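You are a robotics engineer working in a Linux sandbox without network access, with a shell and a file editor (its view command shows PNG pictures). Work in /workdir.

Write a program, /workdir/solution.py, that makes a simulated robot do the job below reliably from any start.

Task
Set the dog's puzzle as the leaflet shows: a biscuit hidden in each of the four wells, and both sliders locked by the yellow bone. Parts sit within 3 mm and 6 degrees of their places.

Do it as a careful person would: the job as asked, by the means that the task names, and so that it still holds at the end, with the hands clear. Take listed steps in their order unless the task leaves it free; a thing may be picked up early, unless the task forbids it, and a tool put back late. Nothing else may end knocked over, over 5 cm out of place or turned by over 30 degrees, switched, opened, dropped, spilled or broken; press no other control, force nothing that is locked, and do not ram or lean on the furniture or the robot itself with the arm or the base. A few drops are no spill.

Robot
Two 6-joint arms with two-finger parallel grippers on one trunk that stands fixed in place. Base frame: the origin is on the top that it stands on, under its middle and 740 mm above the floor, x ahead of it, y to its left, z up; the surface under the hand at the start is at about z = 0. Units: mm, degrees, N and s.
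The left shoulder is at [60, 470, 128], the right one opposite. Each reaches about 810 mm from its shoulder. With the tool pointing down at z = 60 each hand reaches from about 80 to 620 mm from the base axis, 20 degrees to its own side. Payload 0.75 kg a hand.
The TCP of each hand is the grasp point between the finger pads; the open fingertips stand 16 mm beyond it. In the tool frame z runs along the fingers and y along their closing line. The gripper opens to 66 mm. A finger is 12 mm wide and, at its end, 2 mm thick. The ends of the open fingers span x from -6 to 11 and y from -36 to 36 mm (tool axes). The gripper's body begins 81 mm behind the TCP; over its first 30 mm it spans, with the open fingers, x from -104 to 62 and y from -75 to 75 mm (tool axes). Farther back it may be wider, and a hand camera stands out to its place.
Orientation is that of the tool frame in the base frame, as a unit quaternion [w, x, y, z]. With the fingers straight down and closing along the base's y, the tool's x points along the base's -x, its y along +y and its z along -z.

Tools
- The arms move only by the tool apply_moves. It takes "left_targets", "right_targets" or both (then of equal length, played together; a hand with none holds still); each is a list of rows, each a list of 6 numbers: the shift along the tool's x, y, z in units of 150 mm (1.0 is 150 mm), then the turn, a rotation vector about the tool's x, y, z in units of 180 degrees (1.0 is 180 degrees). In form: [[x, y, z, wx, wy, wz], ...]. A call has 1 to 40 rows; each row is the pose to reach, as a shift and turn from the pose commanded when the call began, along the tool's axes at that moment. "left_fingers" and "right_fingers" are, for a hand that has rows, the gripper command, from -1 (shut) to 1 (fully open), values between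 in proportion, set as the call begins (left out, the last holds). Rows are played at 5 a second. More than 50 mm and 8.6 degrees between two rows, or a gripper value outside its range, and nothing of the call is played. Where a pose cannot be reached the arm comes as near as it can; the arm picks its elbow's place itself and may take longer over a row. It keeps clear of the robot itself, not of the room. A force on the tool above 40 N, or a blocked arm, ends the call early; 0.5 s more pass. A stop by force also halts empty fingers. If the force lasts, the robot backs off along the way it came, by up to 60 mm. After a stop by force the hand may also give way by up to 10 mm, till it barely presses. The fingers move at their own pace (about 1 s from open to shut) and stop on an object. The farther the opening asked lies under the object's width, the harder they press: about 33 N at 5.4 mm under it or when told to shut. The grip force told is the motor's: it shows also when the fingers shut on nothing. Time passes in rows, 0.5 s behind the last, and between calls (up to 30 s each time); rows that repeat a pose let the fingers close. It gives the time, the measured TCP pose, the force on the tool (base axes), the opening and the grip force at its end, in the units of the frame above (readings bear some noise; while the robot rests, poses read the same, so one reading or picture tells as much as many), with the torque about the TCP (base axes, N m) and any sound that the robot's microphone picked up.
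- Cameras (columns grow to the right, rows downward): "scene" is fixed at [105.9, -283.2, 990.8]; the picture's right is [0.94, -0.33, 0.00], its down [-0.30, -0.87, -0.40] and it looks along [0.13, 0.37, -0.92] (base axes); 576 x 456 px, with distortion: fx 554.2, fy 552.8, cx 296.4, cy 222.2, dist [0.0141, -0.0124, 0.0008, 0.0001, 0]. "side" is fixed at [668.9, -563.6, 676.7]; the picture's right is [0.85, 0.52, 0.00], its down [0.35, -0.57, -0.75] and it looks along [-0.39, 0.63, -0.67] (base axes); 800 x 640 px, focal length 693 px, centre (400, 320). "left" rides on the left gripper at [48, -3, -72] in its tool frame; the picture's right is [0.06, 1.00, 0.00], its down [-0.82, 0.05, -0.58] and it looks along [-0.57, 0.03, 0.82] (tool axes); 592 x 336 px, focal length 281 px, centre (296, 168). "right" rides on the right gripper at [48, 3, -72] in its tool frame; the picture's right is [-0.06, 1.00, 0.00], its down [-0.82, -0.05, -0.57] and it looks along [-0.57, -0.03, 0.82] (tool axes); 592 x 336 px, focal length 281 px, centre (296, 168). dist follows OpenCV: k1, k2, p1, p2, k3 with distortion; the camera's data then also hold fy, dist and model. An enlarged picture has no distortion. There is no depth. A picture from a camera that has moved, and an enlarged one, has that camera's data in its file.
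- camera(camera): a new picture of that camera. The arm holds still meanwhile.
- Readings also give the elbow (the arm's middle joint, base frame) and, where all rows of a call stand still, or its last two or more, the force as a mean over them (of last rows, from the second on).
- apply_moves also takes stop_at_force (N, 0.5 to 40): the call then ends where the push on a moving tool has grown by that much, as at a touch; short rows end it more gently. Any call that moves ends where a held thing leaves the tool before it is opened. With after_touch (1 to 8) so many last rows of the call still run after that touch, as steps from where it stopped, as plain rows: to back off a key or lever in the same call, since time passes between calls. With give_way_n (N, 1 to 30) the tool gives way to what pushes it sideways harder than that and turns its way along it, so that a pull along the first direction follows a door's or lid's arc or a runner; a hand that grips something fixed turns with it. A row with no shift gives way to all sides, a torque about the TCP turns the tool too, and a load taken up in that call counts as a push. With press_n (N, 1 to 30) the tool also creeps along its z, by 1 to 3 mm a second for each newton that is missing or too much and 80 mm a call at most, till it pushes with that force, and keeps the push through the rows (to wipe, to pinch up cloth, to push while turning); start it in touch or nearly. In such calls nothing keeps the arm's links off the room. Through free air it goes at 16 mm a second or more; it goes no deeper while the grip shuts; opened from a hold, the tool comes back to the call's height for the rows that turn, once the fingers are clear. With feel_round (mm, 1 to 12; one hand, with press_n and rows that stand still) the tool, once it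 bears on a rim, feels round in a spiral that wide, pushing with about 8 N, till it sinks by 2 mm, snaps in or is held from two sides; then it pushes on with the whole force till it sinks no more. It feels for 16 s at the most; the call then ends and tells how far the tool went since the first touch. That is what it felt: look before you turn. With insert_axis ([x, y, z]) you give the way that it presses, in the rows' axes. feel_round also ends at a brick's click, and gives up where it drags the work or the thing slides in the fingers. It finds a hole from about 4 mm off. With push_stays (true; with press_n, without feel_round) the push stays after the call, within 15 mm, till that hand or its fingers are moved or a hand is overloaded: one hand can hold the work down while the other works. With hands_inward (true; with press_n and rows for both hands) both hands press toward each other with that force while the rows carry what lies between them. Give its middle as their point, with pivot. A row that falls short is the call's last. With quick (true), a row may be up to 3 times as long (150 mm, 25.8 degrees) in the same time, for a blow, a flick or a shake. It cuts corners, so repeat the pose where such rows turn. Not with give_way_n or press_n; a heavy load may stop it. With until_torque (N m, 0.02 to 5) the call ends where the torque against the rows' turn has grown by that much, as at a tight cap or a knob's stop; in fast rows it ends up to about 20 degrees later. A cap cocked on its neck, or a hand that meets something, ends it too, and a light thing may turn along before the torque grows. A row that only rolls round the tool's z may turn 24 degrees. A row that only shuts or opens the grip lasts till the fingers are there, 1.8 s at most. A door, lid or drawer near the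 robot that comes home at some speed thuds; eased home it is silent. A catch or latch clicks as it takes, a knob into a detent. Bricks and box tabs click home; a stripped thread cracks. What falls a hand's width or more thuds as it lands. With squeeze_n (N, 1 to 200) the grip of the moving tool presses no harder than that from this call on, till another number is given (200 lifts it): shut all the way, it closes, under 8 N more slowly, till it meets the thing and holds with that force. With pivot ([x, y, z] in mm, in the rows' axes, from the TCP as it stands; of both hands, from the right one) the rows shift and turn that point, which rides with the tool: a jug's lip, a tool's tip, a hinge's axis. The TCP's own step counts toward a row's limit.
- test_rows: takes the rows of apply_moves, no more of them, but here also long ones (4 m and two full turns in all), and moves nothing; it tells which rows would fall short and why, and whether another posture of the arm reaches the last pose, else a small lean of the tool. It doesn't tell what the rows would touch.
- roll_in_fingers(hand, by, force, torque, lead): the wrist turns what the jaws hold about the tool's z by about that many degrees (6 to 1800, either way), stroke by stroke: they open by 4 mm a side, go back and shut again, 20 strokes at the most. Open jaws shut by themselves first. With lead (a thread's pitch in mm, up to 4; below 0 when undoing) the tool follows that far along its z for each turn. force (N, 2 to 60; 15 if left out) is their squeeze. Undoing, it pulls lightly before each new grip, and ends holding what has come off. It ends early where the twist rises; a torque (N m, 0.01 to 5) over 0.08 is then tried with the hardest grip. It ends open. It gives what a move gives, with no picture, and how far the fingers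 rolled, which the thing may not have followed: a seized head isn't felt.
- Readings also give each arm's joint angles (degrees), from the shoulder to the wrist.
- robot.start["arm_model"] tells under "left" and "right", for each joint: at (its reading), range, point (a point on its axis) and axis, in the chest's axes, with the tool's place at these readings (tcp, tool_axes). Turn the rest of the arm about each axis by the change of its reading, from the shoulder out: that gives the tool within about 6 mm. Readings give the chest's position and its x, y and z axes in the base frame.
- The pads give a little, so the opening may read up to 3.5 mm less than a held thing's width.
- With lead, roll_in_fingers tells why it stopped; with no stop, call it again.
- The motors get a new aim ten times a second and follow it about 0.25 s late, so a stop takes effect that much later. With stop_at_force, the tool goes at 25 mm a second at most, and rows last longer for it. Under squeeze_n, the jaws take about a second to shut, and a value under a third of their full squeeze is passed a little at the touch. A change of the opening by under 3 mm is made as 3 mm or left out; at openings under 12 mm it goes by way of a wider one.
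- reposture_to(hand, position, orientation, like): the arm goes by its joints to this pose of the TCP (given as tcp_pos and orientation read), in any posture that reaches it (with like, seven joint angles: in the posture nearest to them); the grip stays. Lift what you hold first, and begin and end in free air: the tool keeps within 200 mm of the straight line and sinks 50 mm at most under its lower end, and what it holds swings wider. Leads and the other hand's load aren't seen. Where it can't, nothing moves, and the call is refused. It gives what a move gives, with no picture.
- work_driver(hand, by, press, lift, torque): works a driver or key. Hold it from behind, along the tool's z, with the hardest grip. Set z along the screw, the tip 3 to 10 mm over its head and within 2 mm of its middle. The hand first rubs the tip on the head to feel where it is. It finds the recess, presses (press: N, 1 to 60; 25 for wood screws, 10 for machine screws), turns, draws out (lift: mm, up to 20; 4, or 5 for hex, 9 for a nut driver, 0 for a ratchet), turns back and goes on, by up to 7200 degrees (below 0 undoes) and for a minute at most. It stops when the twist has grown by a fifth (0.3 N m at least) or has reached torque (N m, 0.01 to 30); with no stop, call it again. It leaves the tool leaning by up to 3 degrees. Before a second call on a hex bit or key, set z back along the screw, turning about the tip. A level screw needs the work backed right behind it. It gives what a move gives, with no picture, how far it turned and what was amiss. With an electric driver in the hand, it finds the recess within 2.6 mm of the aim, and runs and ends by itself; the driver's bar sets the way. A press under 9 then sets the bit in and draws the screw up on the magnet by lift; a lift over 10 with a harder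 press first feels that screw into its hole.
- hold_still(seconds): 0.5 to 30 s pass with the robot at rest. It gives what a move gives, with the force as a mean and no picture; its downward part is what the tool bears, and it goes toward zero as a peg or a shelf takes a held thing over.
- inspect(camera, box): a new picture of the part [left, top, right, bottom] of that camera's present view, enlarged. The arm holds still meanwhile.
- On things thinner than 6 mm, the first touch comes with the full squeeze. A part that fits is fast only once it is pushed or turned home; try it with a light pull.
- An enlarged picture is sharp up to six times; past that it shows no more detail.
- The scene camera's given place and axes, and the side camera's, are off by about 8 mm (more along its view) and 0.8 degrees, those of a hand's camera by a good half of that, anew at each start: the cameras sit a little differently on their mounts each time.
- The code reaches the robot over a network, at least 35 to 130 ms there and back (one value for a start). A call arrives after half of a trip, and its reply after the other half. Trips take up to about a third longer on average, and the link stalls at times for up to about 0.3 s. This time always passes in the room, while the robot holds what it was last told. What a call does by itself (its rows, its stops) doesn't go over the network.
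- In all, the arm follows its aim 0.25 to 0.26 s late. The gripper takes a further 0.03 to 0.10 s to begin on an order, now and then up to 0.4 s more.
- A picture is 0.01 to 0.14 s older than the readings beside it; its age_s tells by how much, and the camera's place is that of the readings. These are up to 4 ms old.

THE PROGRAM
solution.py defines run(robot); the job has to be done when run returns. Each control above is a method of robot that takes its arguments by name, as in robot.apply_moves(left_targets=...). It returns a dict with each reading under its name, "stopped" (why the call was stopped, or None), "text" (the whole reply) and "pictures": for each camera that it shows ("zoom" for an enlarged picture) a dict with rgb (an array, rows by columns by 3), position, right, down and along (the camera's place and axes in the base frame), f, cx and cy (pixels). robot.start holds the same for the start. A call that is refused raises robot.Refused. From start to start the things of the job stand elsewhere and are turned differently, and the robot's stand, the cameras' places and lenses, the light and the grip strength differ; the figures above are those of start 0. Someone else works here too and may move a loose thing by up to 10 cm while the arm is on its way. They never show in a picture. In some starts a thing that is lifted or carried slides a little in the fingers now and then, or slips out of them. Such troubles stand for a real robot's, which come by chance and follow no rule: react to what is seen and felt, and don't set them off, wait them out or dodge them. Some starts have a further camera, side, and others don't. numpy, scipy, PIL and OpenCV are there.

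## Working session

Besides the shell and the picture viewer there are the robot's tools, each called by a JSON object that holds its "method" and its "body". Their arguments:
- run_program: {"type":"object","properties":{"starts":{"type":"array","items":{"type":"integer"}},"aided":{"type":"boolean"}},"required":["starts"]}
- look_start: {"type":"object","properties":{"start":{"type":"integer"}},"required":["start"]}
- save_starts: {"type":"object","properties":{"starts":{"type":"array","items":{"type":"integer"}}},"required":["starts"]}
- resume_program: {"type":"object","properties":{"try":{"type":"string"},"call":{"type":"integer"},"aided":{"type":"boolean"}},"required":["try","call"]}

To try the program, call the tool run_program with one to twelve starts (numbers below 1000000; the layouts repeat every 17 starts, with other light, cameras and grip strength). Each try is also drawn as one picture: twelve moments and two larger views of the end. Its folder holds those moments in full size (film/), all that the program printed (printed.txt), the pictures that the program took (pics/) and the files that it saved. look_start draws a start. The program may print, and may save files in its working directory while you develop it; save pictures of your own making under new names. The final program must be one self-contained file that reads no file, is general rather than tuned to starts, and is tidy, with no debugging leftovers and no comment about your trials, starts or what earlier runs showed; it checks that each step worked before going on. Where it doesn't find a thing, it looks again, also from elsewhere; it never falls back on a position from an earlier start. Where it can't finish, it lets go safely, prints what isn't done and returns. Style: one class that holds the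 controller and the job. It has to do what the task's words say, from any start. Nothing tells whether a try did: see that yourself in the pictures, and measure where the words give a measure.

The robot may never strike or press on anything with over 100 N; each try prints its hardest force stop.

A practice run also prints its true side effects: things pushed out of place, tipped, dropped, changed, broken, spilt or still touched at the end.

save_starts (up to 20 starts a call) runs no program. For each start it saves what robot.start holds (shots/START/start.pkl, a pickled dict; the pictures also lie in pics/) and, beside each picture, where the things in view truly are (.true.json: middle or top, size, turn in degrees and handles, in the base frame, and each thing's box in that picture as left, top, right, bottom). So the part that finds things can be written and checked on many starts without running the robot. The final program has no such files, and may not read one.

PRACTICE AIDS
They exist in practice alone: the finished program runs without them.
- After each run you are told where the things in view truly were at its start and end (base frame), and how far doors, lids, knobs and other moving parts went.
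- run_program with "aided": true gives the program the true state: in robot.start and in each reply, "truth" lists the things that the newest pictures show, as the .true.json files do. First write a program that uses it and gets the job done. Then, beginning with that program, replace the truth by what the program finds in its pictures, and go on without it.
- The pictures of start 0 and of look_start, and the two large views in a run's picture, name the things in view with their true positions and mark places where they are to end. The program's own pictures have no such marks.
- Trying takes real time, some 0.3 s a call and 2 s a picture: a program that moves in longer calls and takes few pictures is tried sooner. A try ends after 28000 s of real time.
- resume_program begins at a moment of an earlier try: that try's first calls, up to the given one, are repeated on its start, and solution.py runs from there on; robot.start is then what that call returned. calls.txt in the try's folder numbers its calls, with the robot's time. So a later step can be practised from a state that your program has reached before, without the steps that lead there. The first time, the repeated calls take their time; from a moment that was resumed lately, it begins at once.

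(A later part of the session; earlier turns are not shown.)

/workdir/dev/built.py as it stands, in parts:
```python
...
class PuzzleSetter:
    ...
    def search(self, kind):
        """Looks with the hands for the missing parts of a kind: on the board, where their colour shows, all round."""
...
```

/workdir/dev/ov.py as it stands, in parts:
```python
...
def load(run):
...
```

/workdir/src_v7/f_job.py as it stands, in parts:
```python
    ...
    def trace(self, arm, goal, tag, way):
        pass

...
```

```bash
cd /workdir && cat dev/exp_watch.py; echo ------; cat dev/exp_ins.py; echo ------; cat dev/wt.py; echo -----; cat src/b_shapes.py | head -150
```

```text
import inspect as _ins
_W={}
_send=PuzzleSetter.send
def _send2(s,arm,aims,**o):
    try: _send(s,arm,aims,**o)
    finally:
        if s.board is not None and sum(p.part is not None for p in s.places)>=2 and s.lowest(arm,arm.tool)<95 and apart(arm.tool,s.board)<150:
            r=s.robot._r.camera(camera='scene'); T=r['truth']; T=T['things'] if isinstance(T,dict) else T
            b=[t for t in T if 'board' in t['name']]
            if b:
                B=pose((*b[0]['centre'][:2],0),Z*b[0]['yaw']*DEG); out=[]
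                for w in WELLS:
                    c=[t for t in T if 'biscuit' in t['name'] and np.linalg.norm(transform(inverse(B),t['centre'])[:2]-w)<8 and t['centre'][2]<25]
                    out.append('%4.0f %4.0f %4.0f'%(*c[0]['centre'][:2],c[0]['yaw'])+' (%4.1f %4.1f)'%tuple(transform(inverse(B),c[0]['centre'])[:2]-w) if c else ' '*26)
                fr=[f.function for f in _ins.stack()[1:9] if f.function not in ('new','follow','take_step','attempt','run','_send2')]
                _say('WATCH %4.0f %4.0f %4.0f %4.0f t%d |'%(*b[0]['centre'],b[0]['yaw'],b[0]['tilt']),' | '.join(out),'|',arm.held and arm.held.kind.name,'<'.join(fr))
PuzzleSetter.send=_send2
------
_rng=np.random.default_rng(int(time.time()*1000)%100000)
VARIANTS={'A':dict(pace=4,over=(2.5,2.0,1.0),force=3),'slow':dict(pace=1.5,over=(2.5,2.0,1.0),force=3),
          'less':dict(pace=4,over=(1.4,1.2,0.5),force=3),'soft':dict(pace=4,over=(2.5,2.0,1.0),force=1)}
def _measure(s,arm):
    view=s.look(arm); s.track_board(arm,view,search=False)
    v=s.without(view,[(arm.tool@arm.held.grip,arm.held.kind.solids)]); out={}
    for k,w in enumerate(WELLS):
        g=_fw(v,s.board,pose((*w,WELL_FLOOR)))
        if g.share>0.8 and g.count>=20 and g.match>0.5: out[k]=((inverse(s.board)@g.pose)[:2,3]-w).round(2).tolist()
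    T=_TRUTH[0]; b=next(t for t in T if 'board' in t['name']); B=pose((*b['centre'][:2],0),Z*b['yaw']*DEG); tr={}
    for t in T:
        if 'biscuit' in t['name']:
            p=transform(inverse(B),t['centre'])[:2]; k=int(np.linalg.norm(p-np.array(WELLS),axis=1).argmin()); tr[k]=(p-WELLS[k]).round(2).tolist()
    return dict(seen=out,true=tr,board=s.board.copy(),tb=(*b['centre'][:2],b['yaw']))
def _slip(self,arm,goal,way,V):
    kind=arm.held.kind; rim=RAIL_TOP-FLOOR
    def slanted(way, shift, height, share=1.0):
        frame = pose(turn=np.cross(Z, unit(way)) * SLANT * share) @ goal
        frame[:3, 3] = goal[:3, 3] + way * shift + Z * height
        return frame
    tool=self.holding(arm, slanted(way, -ASIDE, rim + 8))
    if not within_reach(arm,tool,joints_for(arm,tool)): return None
    self.align(arm, slanted(way, -ASIDE, rim + 8), 1.0, 3)
    a=_measure(self,arm); o=V['over']; ats=[]
    stages=V.get('stages') or [(-ASIDE, 11.5, 1), (o[0] * X - ASIDE * Y, 10.5, 1), (min(1.5,o[1]) * X - ASIDE * Y, 6.5, 1),(o[0], 5.5, 1), (o[1], 3, 1), (o[2], 0, 0)]
    for shift, height, share in stages:
        self.glide(arm, self.holding(arm, slanted(way, shift, height, share)), V['pace'], -V['force'] * Z)
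        ats.append((inverse(self.board)@arm.tool@arm.held.grip)[:3,3]-goal[:3,3])
    at=self.check_load(arm); b=_measure(self,arm)
    return dict(a=a,b=b,way=way,ats=np.array(ats),ok=bool(at[2, 3] < FLOOR + 3.5 and tilt(at) < 5.5 * DEG),z=at[2,3]-FLOOR,tilt=tilt(at)/DEG,kind=kind.name)
class _Stop(BaseException): pass
_RES=[]
def _insert(self,arm,goal):
    try:
        while len(_RES)<32:
            way=grid((1, -1), (1, -1), (0,))[_rng.integers(4)]; names=list(VARIANTS); _rng.shuffle(names)
            for n in names:
                r=_slip(self,arm,goal,way,VARIANTS[n])
                if r is None: _RES.append(None); break
                r['name']=n; _RES.append(r)
                self.glide(arm,self.holding(arm,raised(goal,2)),3)
                self.glide(arm,self.holding(arm,raised(goal,25)),6)
    except RuntimeError as e: print('ended',e)
    raise _Stop
PuzzleSetter.insert=_insert
_lp=leaflet_places
def leaflet_places():
    p=_lp()
    return p if _rng.random()<.5 else p[:4]+[p[6]]+p[4:6]+p[7:]
_run2=run
def run(robot):
    try: _run2(robot)
    except _Stop: pass
    pickle.dump([r for r in _RES if r],open('ins.pkl','wb')); print(len(_RES),'insertions'); open('trace.txt','w').write('\n'.join(_TXT)+'\n')
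------
import sys,glob,re
for d in sorted(glob.glob(f'/workdir/runs/{sys.argv[1]}')):
    print(d); prev=None
    for l in open(d+'/trace.txt'):
        if 'WATCH' in l:
            parts=l.split('WATCH')[1].split('|')
            key=parts[:5]
            if prev is None or any(a.strip() and b.strip() and a!=b for a,b in zip(key,prev)):
                print(l[:5]+'|'.join(parts).rstrip().replace('  ',' ').replace('( ','('))
            prev=[a if a.strip() else b for a,b in zip(key,prev or key)]
-----
# ---------------------------------------------------------------- shapes
# The board's x runs along its channel, its y from the channel toward the paw print.

RAIL_TOP, BOARD_TOP, FLOOR, WELL_FLOOR = 42.0, 37.0, 29.0, 9.0
CHANNEL_Y, CHANNEL_END, SLIDER_X = -40.0, 82.5, 55.5
ROUND_AT, SQUARE_AT = (-52.0, 46.0), (52.0, 46.0)
WELLS = ((-SLIDER_X, CHANNEL_Y), (SLIDER_X, CHANNEL_Y), ROUND_AT, SQUARE_AT)
WELL_RADIUS = 17.0
FINGERTIP = 16.0


def board_height(x, y):
    """Height of the bare board over points of its own frame; 0 beside it."""
    along, across = abs(x), abs(y - CHANNEL_Y)
    height = BOARD_TOP * (np.hypot(np.maximum(along - 88.5, 0), np.maximum(abs(y) - 75.5, 0)) < 16.5)
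    height[(along < CHANNEL_END) & (across < 26)] = FLOOR
    height[np.hypot(x - ROUND_AT[0], y - ROUND_AT[1]) < 26] = FLOOR
    height[np.maximum(abs(x - SQUARE_AT[0]), abs(y - SQUARE_AT[1])) < 24] = FLOOR
    height[np.minimum(np.hypot(along - SLIDER_X, across),
                      np.hypot(along - SQUARE_AT[0], y - SQUARE_AT[1])) < WELL_RADIUS] = WELL_FLOOR
    height[(along > 29.2) & (along < 89.8) & (across > 20.3) & (across < 35.7)] = RAIL_TOP
    return height


def line_edge(start, end, bright, spacing=3.0, polar=1):
    """Rows of point, tangent, way to the brighter side, and whether that side is sure."""
    start, end = np.array(start, float), np.array(end, float)
    count = max(2, int(np.linalg.norm(end - start) / spacing))
    share = 0.04 + 0.92 * (np.arange(count)[:, None] + 0.5) / count
    return np.c_[start + (end - start) * share, np.tile(np.r_[unit(end - start), bright, polar], (count, 1))]


def oval_edge(centre, a, b, count, outward=1, polar=1, first=0.0, span=2 * np.pi):
    angle = first + span * (np.arange(count) + 0.5) / count
    cos, sin, zero = np.cos(angle), np.sin(angle), np.zeros(count)
    return np.c_[np.c_[a * cos, b * sin, zero] + centre, unit(np.c_[-a * sin, b * cos, zero]),
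                 outward * unit(np.c_[b * cos, a * sin, zero]), zero + polar]


def board_edges():
    top, paw, rail = BOARD_TOP, BOARD_TOP + 0.4, RAIL_TOP - 0.2
    sx, sy = SQUARE_AT
    edges = [oval_edge((*ROUND_AT, top), 25.9, 25.9, 60), oval_edge((0, 40.2, paw), 7.5, 6.6, 18)]
    edges += [oval_edge((*well, FLOOR), WELL_RADIUS, WELL_RADIUS, 36) for well in WELLS]
    for s in (1, -1):
        edges += [line_edge((-88.5, 92 * s, top), (88.5, 92 * s, top), -s * Y, 4),
                  line_edge((105 * s, -75.5, top), (105 * s, 75.5, top), -s * X, 4),
                  line_edge((-29, CHANNEL_Y + 26 * s, top), (29, CHANNEL_Y + 26 * s, top), s * Y, 2),
                  line_edge((CHANNEL_END * s, -60, top), (CHANNEL_END * s, -20, top), s * X),
                  line_edge((sx - 24, sy + 24 * s, top), (sx + 24, sy + 24 * s, top), s * Y, 2.5),
                  line_edge((sx + 24 * s, sy - 24, top), (sx + 24 * s, sy + 24, top), s * X, 2.5),
                  oval_edge((11.05 * s, 47.7, paw), 3, 3.85, 10), oval_edge((3.95 * s, 55.25, paw), 3, 3.85, 10)]
        for t in (1, -1):
            inner, outer = CHANNEL_Y + 20.2 * t, CHANNEL_Y + 35.8 * t
            corner, first = (88.5 * s, 75.5 * t, top), np.arctan2(t, s) - np.pi / 4
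            edges += [oval_edge(corner, 16.5, 16.5, 5, -1, 1, first, np.pi / 2),
                      line_edge((29.2 * s, inner, rail), (89.8 * s, inner, rail), t * Y, 4, 0),
                      line_edge((29.2 * s, outer, rail), (89.8 * s, outer, rail), t * Y, 4, 0),
                      line_edge((29.2 * s, inner, rail), (29.2 * s, outer, rail), -s * X, 4, 0),
                      line_edge((89.8 * s, inner, rail), (89.8 * s, outer, rail), s * X, 4, 0)]
            edges += [oval_edge((x * s, CHANNEL_Y + 31 * t, RAIL_TOP + 0.3), 2.85, 2.85, 8, 1, 0) for x in (38, 81)]
    return np.vstack(edges)


def finger_edges(opening):
    """The outline of both fingers as the hand's camera sees it, in the tool frame."""
    edges = []
    for s in (1, -1):
        near, far = np.array([7.7, s * opening / 2, FINGERTIP]), np.array([-2.25, s * opening / 2, FINGERTIP])
        back = near + 1.6 * s * Y
        edges += [line_edge(near, far, -s * Y, 1), line_edge(near, back, X + Z, 1),
                  line_edge(back, back + 22 * np.array([0.192, 0.463 * s, -1]), X + s * Y, 1),
                  line_edge(far, far + 50 * np.array([-0.36, 0.1 * s, -1]), -s * Y, 2)]
    return np.vstack(edges)


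def finger_solid(opening, side):
    """Corners of a hull round one finger, in the tool frame."""
    corners = [(7.7 + 0.192 * h, y, FINGERTIP - h) for h in (0, 66) for y in (0.1 * h, 1.6 + 0.463 * h)]
    corners += [(-2.3 - 0.36 * h, y, FINGERTIP - h) for h in (0, 66) for y in (0.1 * h, 1.6 + 0.463 * h)]
    return (np.array(corners) + Y * opening / 2) * (1, side, 1)


def block(half_x, half_y, low, high, bevel):
    corners = grid((1, -1), (1, -1), (1, -1))[:, None]
    ways = np.array([X, Y, Z, unit(X + Y), unit(X + Z), unit(Y + Z)])
    half = np.array([half_x, half_y, (high - low) / 2])
    return (corners * (half - bevel + bevel * ways)).reshape(-1, 3) + Z * (low + high) / 2


def turned(profile, x=0.0, y=0.0, count=36):
    angle = np.arange(count) * 2 * np.pi / count
    return np.vstack([np.c_[x + r * np.cos(angle), y + r * np.sin(angle), np.full(count, z)] for r, z in profile])


def knob(foot):
    head = ((8.7, 14.6), (10, 15.1), (10.5, 16.4), (10.5, 20.2), (10, 21.4), (8.7, 21.9))
    return [turned(((9, foot), (9, foot + 16)), count=24), turned([(r, foot + z) for r, z in head], count=24)]


def bone_solids():
    posts = [turned(((6.2, 14), (6.2, 32), (4.1, 34)), x, y, 16) for x, y in grid((19, -19), (5.25, -5.25))]
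    return [block(28, 25, 0, 14, 1.3), block(16, 6, 14, 34, 2.2)] + posts


# solids: convex pieces; posts: (radius, height) of cylinders round it; period: the turn that looks the same (0: any);
# tips, hold: heights of the fingertips and of the pads' touch in the grip; squeeze: the grip's force in N;
# hue, palest: its range of hues and least saturation; tint: the mix of colours that shows it best.
BISCUIT = Record(name='biscuit', count=4, height=15.5, radius=13.5, period=0, tips=5.5, hold=8.5, squeeze=6,
                 solids=[turned(((11.6, 0), (12.8, 1.3), (13.35, 5.5), (13.35, 9.8), (12.8, 14), (11.6, 15.3)))],
                 posts=((13.5, 16),), hue=(17, 35), palest=0.3, tint=(1, 0, -1))
SLIDER = Record(name='slider', count=2, height=35, radius=36, period=np.pi, tips=20, hold=30, squeeze=200,
                solids=[block(26, 25, 0, 6.9, 1), block(26, 17.9, 6.9, 12.9, 1)] + knob(13),
                posts=((35, 13), (11, 35)), hue=(195, 240), palest=0.2, tint=(-1, 0, 1))
BONE = Record(name='bone', count=1, height=34, radius=37.5, period=np.pi, tips=20, hold=26, squeeze=200,
              solids=bone_solids(), posts=((36, 14), (26, 34)), hue=(37, 62), palest=0.3, tint=(0, 1, -1))
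ROUND_COVER = Record(name='round cover', count=1, height=52, radius=25, period=0, tips=37, hold=47, squeeze=200,
                     solids=[turned(((25, 0), (25, 11.7), (16.2, 29.8)), count=48)] + knob(29.8),
                     posts=((25, 20), (20, 30), (11, 52)), hue=(-14, 11), palest=0.22, tint=(1, -1, 0))
SQUARE_COVER = Record(name='square cover', count=1, height=40, radius=32.5, period=np.pi / 2, tips=25, hold=35,
                      squeeze=200, solids=[block(23, 23, 0, 17.9, 1.2)] + knob(17.9),
                      posts=((31, 18), (11, 40)), hue=(90, 155), palest=0.14, tint=(-1, 1, 0))
KINDS = (BISCUIT, SLIDER, BONE, ROUND_COVER, SQUARE_COVER)
BOARD_EDGES = board_edges()
BOARD_SOLID = np.vstack([turned(((16.5, 0), (16.5, BOARD_TOP)), x, y, 16)
                         for x, y in grid((88.5, -88.5), (75.5, -75.5))])
Part = make_dataclass('Part', ['kind', 'pose'], eq=False)
Place = make_dataclass('Place', ['kind', 'name', 'rest', 'entry', 'part', 'nudges'], eq=False)

# The leaflet's frame lies in the middle of its lower edge, with y pointing to its back.
LEAFLET_HALF, LEAFLET_DEPTH, LEAFLET_TOP = 210.0, 193.0, np.array([0.0, 148.0, 263.0])
LEAFLET_SOLID = np.array([X * s * LEAFLET_HALF + corner for s in (1, -1)
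                          for corner in (0 * Y, LEAFLET_TOP, Y * LEAFLET_DEPTH)])


def leaflet_places():
    """The places in the board's frame, in the leaflet's order; a part is put in at entry and ends at rest."""
    def place(kind, name, rest, entry=None):
        return Place(kind, name, pose(rest), pose(entry or rest), None, 0)

    gap = (0, CHANNEL_Y, FLOOR)
    names = ('first slider', 'second slider', 'round cover', 'square cover')
    return [*(place(BISCUIT, f'biscuit under the {name}', (*at, WELL_FLOOR), (*at, FLOOR + 2))
              for name, at in zip(names, WELLS)),
            *(place(SLIDER, name, (*at, FLOOR), gap) for name, at in zip(names[:2], WELLS)),
            place(BONE, 'bone', gap),
            place(ROUND_COVER, names[2], (*ROUND_AT, FLOOR)),
            place(SQUARE_COVER, names[3], (*SQUARE_AT, FLOOR))]
```

```bash
cd /workdir && python3 - <<'E'
import glob,re,numpy as np
rows=[]
for f in sorted(glob.glob('runs/0*/trace.txt')):
    t=open(f).read()
    m=re.search(r'BISC (.*)',t)
    if not m: continue
    v=re.findall(r'\[([-\d.]+) ([-\d.]+) ([-\d.]+)\]',m.group(1))
    if len(v)!=4: continue
    v=np.array(v,float)
    if abs(v).max()>8: continue
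    rows.append((f.split('/')[1],v[:,:2]))
print(len(rows))
import collections
by=collections.defaultdict(list)
for n,v in rows: by[n[:3]].append(v)
for k,v in by.items():
    v=np.array(v); r=np.linalg.norm(v,axis=2)
    print(k,len(v),'mean',v.mean(0).round(1).tolist(),'n>2.5',(r>2.5).sum(),'n>3',(r>3).sum())
for n,v in rows:
    r=np.linalg.norm(v,axis=1)
    if r.max()>2.4 and int(n[:3])>=20: print(n,v.tolist())
E
```

```text
67
019 1 mean [[0.3, -0.5], [-0.3, -0.1], [2.6, -0.4], [-1.5, 1.1]] n>2.5 1 n>3 0
020 10 mean [[0.3, -0.1], [0.2, 0.2], [0.1, -0.1], [-0.5, -0.2]] n>2.5 1 n>3 0
023 8 mean [[0.3, 0.1], [-0.8, 0.4], [0.2, -0.4], [-0.3, -0.7]] n>2.5 3 n>3 1
024 5 mean [[-0.9, 0.9], [-0.9, -0.4], [0.4, -0.6], [-0.5, -0.1]] n>2.5 3 n>3 3
025 8 mean [[0.1, -0.0], [-0.2, 0.3], [-0.0, -0.4], [-0.5, -0.7]] n>2.5 2 n>3 1
026 11 mean [[-0.1, 0.1], [-0.2, 0.6], [-0.2, -0.4], [-0.4, -0.1]] n>2.5 1 n>3 0
027 6 mean [[0.8, 0.4], [0.1, 0.3], [0.9, -0.0], [0.2, 0.2]] n>2.5 1 n>3 0
029 2 mean [[0.6, -1.2], [-1.2, -0.9], [1.0, 0.2], [0.2, -0.8]] n>2.5 1 n>3 0
030 4 mean [[0.9, -0.0], [-0.4, 0.0], [0.4, -1.2], [-0.1, 0.7]] n>2.5 0 n>3 0
033 12 mean [[-0.1, 0.5], [0.2, 0.1], [-0.4, 0.0], [-0.3, -0.1]] n>2.5 1 n>3 1
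020_start40 [[0.4, 0.2], [2.1, 1.4], [1.2, -0.9], [1.1, 0.5]]
020_start47 [[0.2, 0.0], [-0.5, -1.3], [-0.4, 1.5], [-2.0, -1.4]]
023_start55 [[1.1, 0.9], [-1.8, 2.1], [0.5, -3.2], [-0.4, -0.8]]
023_start56 [[0.3, -0.3], [-1.8, -1.8], [0.6, 0.6], [-0.8, -1.2]]
023_start58 [[2.5, 0.0], [0.5, 2.0], [1.0, 1.0], [-1.0, -1.0]]
024_start0 [[-2.7, 2.9], [-1.5, -0.9], [-0.4, 0.7], [0.1, -0.2]]
024_start7 [[-3.6, 0.5], [-0.3, -0.5], [2.4, -2.3], [-1.8, 1.1]]
025_start65 [[2.6, 0.0], [0.7, 0.5], [-0.0, -0.6], [0.3, -1.6]]
025_start68 [[-4.1, -1.0], [-1.5, -0.9], [-1.4, 0.8], [-0.9, -0.1]]
026_start78 [[-1.5, 1.0], [0.5, 2.9], [-1.5, 0.3], [-0.3, -0.2]]
027_start1 [[-1.6, 2.1], [0.5, 0.5], [1.6, 0.5], [0.9, 1.0]]
029_start1001 [[-0.4, -0.4], [-1.8, -1.8], [-0.1, 0.5], [0.5, -0.7]]
029_start1007 [[1.5, -2.0], [-0.5, 0.0], [2.0, 0.0], [-0.0, -1.0]]
033_start85 [[-2.6, 1.8], [-1.8, 1.2], [0.3, 0.6], [-0.1, -1.0]]
```

View /workdir/runs/033_start95/film.png

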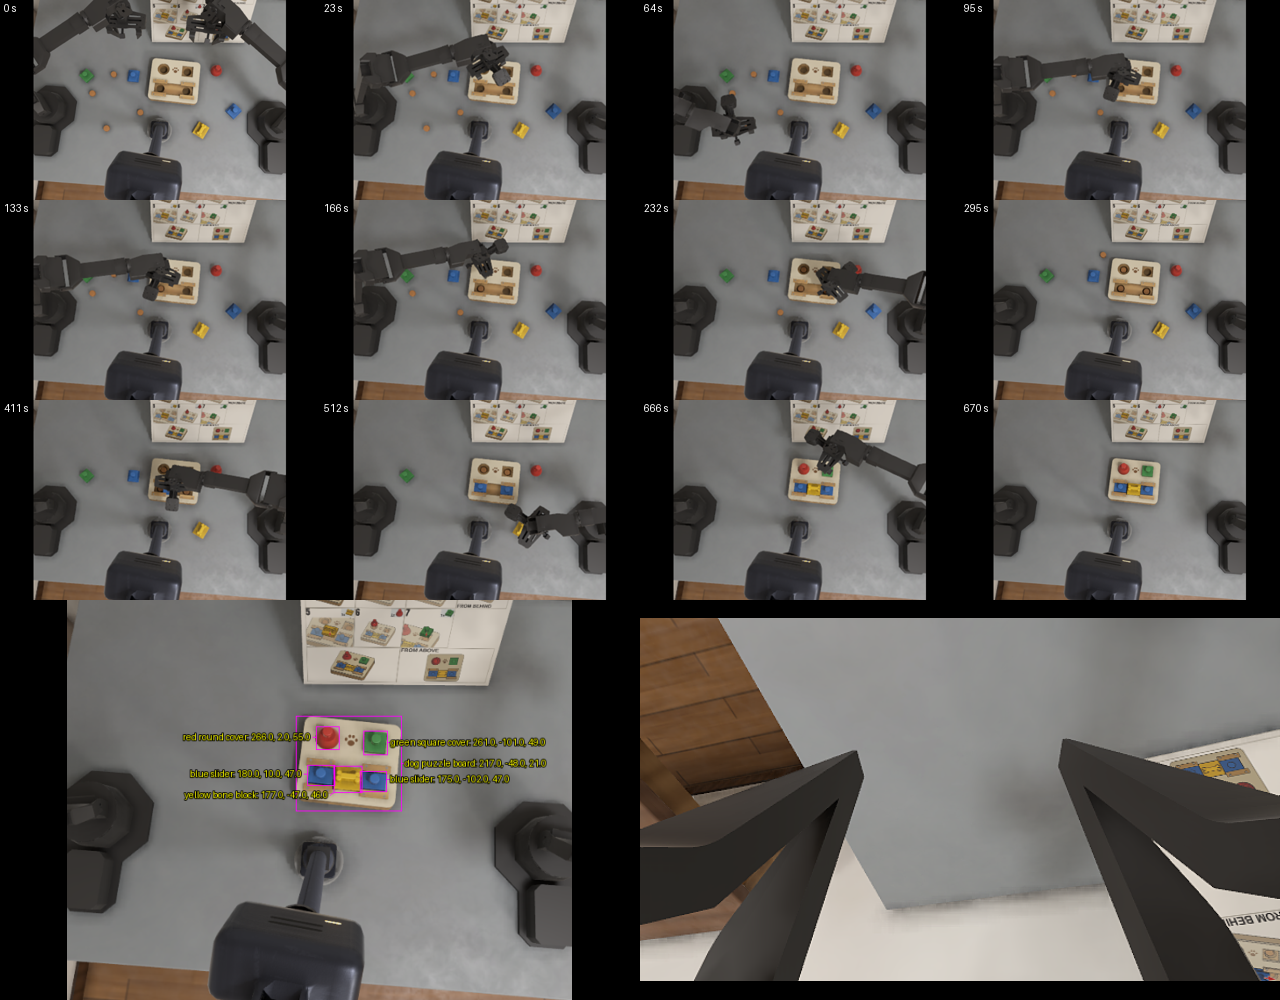

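```bash
cd /workdir/dev && cat ins2.py; python3 - <<'E'
import glob,pickle,numpy as np
n=0
for f in sorted(glob.glob('../runs/03[12]*/ins.pkl')):
    R=pickle.load(open(f,'rb'))
    for i,r in enumerate(R):
        a,b=r['a'],r['b']; n+=1
        ks=[k for k in a['true'] if k in b['true']]
        d={k:np.subtract(b['true'][k],a['true'][k]) for k in ks}
        ds={k:np.subtract(b['seen'][k],a['seen'][k]) for k in a['seen'] if k in b['seen']}
        if ks and max(np.linalg.norm(v) for v in d.values())>1.9:
            th=np.radians(a['tb'][2]); c,s=np.cos(th),np.sin(th)
            db=np.array([[c,s],[-s,c]])@(np.array(b['tb'][:2])-a['tb'][:2])
            print(f.split('/')[2],i,r['kind'],r['name'],r['way'][:2],'ok',r['ok'],'board',db.round(1),b['tb'][2]-a['tb'][2],'true',{k:v.round(1).tolist() for k,v in sorted(d.items())},'seen',{k:v.round(1).tolist() for k,v in ds.items()})
print(n)
E
```

```text
import pickle,glob,sys,numpy as np
np.set_printoptions(precision=1,suppress=True,floatmode='fixed',sign=' ',linewidth=220)
R=[(f.split('/')[-2],r) for a in sys.argv[1:] for f in glob.glob(f'/workdir/runs/{a}_start*/ins.pkl') for r in pickle.load(open(f,'rb'))]
rows=[]
for n,r in R:
    d={k:np.subtract(r['b']['true'][k],r['a']['true'][k]) for k in r['a']['true'] if k in r['b']['true']}
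    s={k:np.subtract(r['b']['seen'][k],r['a']['seen'][k]) for k in r['a']['seen'] if k in r['b']['seen']}
    b=(np.linalg.inv(r['a']['board'])@r['b']['board']); 
    m=max([np.linalg.norm(s.get(k,v*0.8)) for k,v in d.items()] or [0])
    rows.append((m,n,r,d,s,np.r_[b[:2,3],np.degrees(b[1,0])]))
for m,n,r,d,s,b in sorted(rows,key=lambda x:-x[0])[:22]:
    print('%.1f'%m,n[9:],r['name'],r['kind'][:2],r['ok'],r['way'][:2].astype(int),'brd',b,'z',r['ats'][:,2],'y',r['ats'][:,1]*r['way'][1],' '.join(f'{k}{s.get(k,v)}' for k,v in sorted(d.items()) if np.linalg.norm(s.get(k,v))>1.2))
B=np.array([np.linalg.norm(x[5][:2]) for x in rows]); M=np.array([x[0] for x in rows])
for lo,hi in ((0,.5),(.5,1),(1,1.5),(1.5,2),(2,3),(3,99)):
    i=(B>=lo)&(B<hi); print(lo,hi,i.sum(),'%.2f'%M[i].mean(),(M[i]>1.5).sum())
032_start0 8 slider soft [-1. -1.] ok True board [-0.1 -1. ] -1.0 true {0: [-0.2, 0.1], 1: [-0.3, 1.0], 2: [-0.7, 0.1], 3: [-1.8, 1.0]} seen {}
032_start0 11 slider less [-1. -1.] ok True board [-2.1 -0.8] -1.0 true {0: [1.7, -1.0], 1: [1.6, -0.1], 2: [0.3, 0.0], 3: [-0.9, -1.1]} seen {}
032_start0 19 slider slow [-1. -1.] ok True board [-1.1 -0.9] 0.0 true {0: [0.0, 0.0], 1: [-2.0, 1.1], 2: [0.0, 0.0], 3: [1.0, -0.1]} seen {}
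032_start1 3 slider less [1. 1.] ok True board [-0.8  1.2] -1.0 true {0: [1.7, -1.1], 1: [0.7, 1.0], 2: [0.2, -1.0], 3: [-0.8, 0.9]} seen {}
032_start11 28 bone A [1. 1.] ok True board [0.9 0.5] 0.0 true {0: [1.3, -0.4], 1: [0.0, 0.0], 2: [0.9, -1.8], 3: [0.0, 0.0]} seen {}
032_start2 19 bone soft [-1. -1.] ok True board [0. 0.] -1.0 true {0: [0.7, -1.0], 1: [0.7, 1.0], 2: [-0.8, -0.9], 3: [-1.8, 0.7]} seen {}
032_start2 22 bone A [-1.  1.] ok False board [-1.2  0.8] 0.0 true {0: [-0.2, 1.0], 1: [-1.0, -0.2], 2: [0.6, 2.2], 3: [1.0, 0.2]} seen {}
032_start2 23 bone soft [-1.  1.] ok True board [-0.2  1. ] -1.0 true {0: [0.8, -1.9], 1: [0.8, -0.0], 2: [-0.6, -1.9], 3: [-1.6, -0.3]} seen {}
032_start3 22 bone A [1. 1.] ok True board [0. 0.] 1.0 true {0: [-0.7, 1.0], 1: [-1.0, 0.0], 2: [1.8, 1.2], 3: [0.8, -0.9]} seen {1: [0.0, -0.4]}
032_start3 23 bone slow [1. 1.] ok True board [0.7 1.2] -1.0 true {0: [-0.3, -1.2], 1: [0.0, -0.3], 2: [-1.8, -1.2], 3: [-0.8, 0.9]} seen {1: [0.2, -0.3]}
032_start3 25 bone soft [1. 1.] ok True board [1.  0.3] 1.0 true {0: [-1.9, 1.7], 1: [-1.7, -1.2], 2: [-0.5, 1.6], 3: [-0.4, -0.2]} seen {}
032_start4 7 slider soft [ 1. -1.] ok True board [ 1. -1.] 1.0 true {0: [1.3, 1.9], 1: [0.3, 1.0], 2: [0.8, -0.1], 3: [0.8, 0.1]} seen {3: [-0.0, -0.0]}
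032_start4 16 slider slow [1. 1.] ok True board [0. 1.] 1.0 true {0: [-0.7, -0.1], 1: [-0.7, -0.9], 2: [0.8, -0.1], 3: [0.8, -1.9]} seen {3: [0.5, 0.1]}
032_start7 3 slider soft [1. 1.] ok True board [1. 1.] 0.0 true {0: [-3.0, 1.0], 1: [0.0, 0.0], 2: [5.0, -0.1], 3: [0.0, 0.0]} seen {}
032_start7 13 slider slow [-1.  1.] ok True board [0. 1.] 1.0 true {0: [0.3, 1.0], 1: [-0.7, -1.0], 2: [0.7, -0.1], 3: [1.8, -0.9]} seen {1: [-0.2, -0.3]}
032_start7 23 slider less [-1.  1.] ok True board [0. 0.] 1.0 true {0: [-0.7, 2.0], 1: [-0.7, 0.1], 2: [0.7, 0.9], 3: [0.7, -0.9]} seen {1: [0.0, -0.1]}
032_start9 8 slider slow [ 1. -1.] ok True board [ 1.8 -1.3] 1.0 true {0: [-0.2, -2.2], 1: [-0.2, -4.1], 2: [1.6, -0.2], 3: [-1.0, 0.4]} seen {3: [0.3, 0.2]}
032_start9 10 slider soft [ 1. -1.] ok True board [0. 0.] 1.0 true {0: [-0.9, -0.0], 1: [0.2, -1.1], 2: [0.8, 0.9], 3: [1.8, -1.1]} seen {}
032_start9 15 slider A [ 1. -1.] ok True board [ 0.8 -1.2] 1.0 true {0: [-0.3, 2.9], 1: [-0.6, 0.0], 2: [-0.2, 1.1], 3: [-0.2, -0.7]} seen {}
364
```

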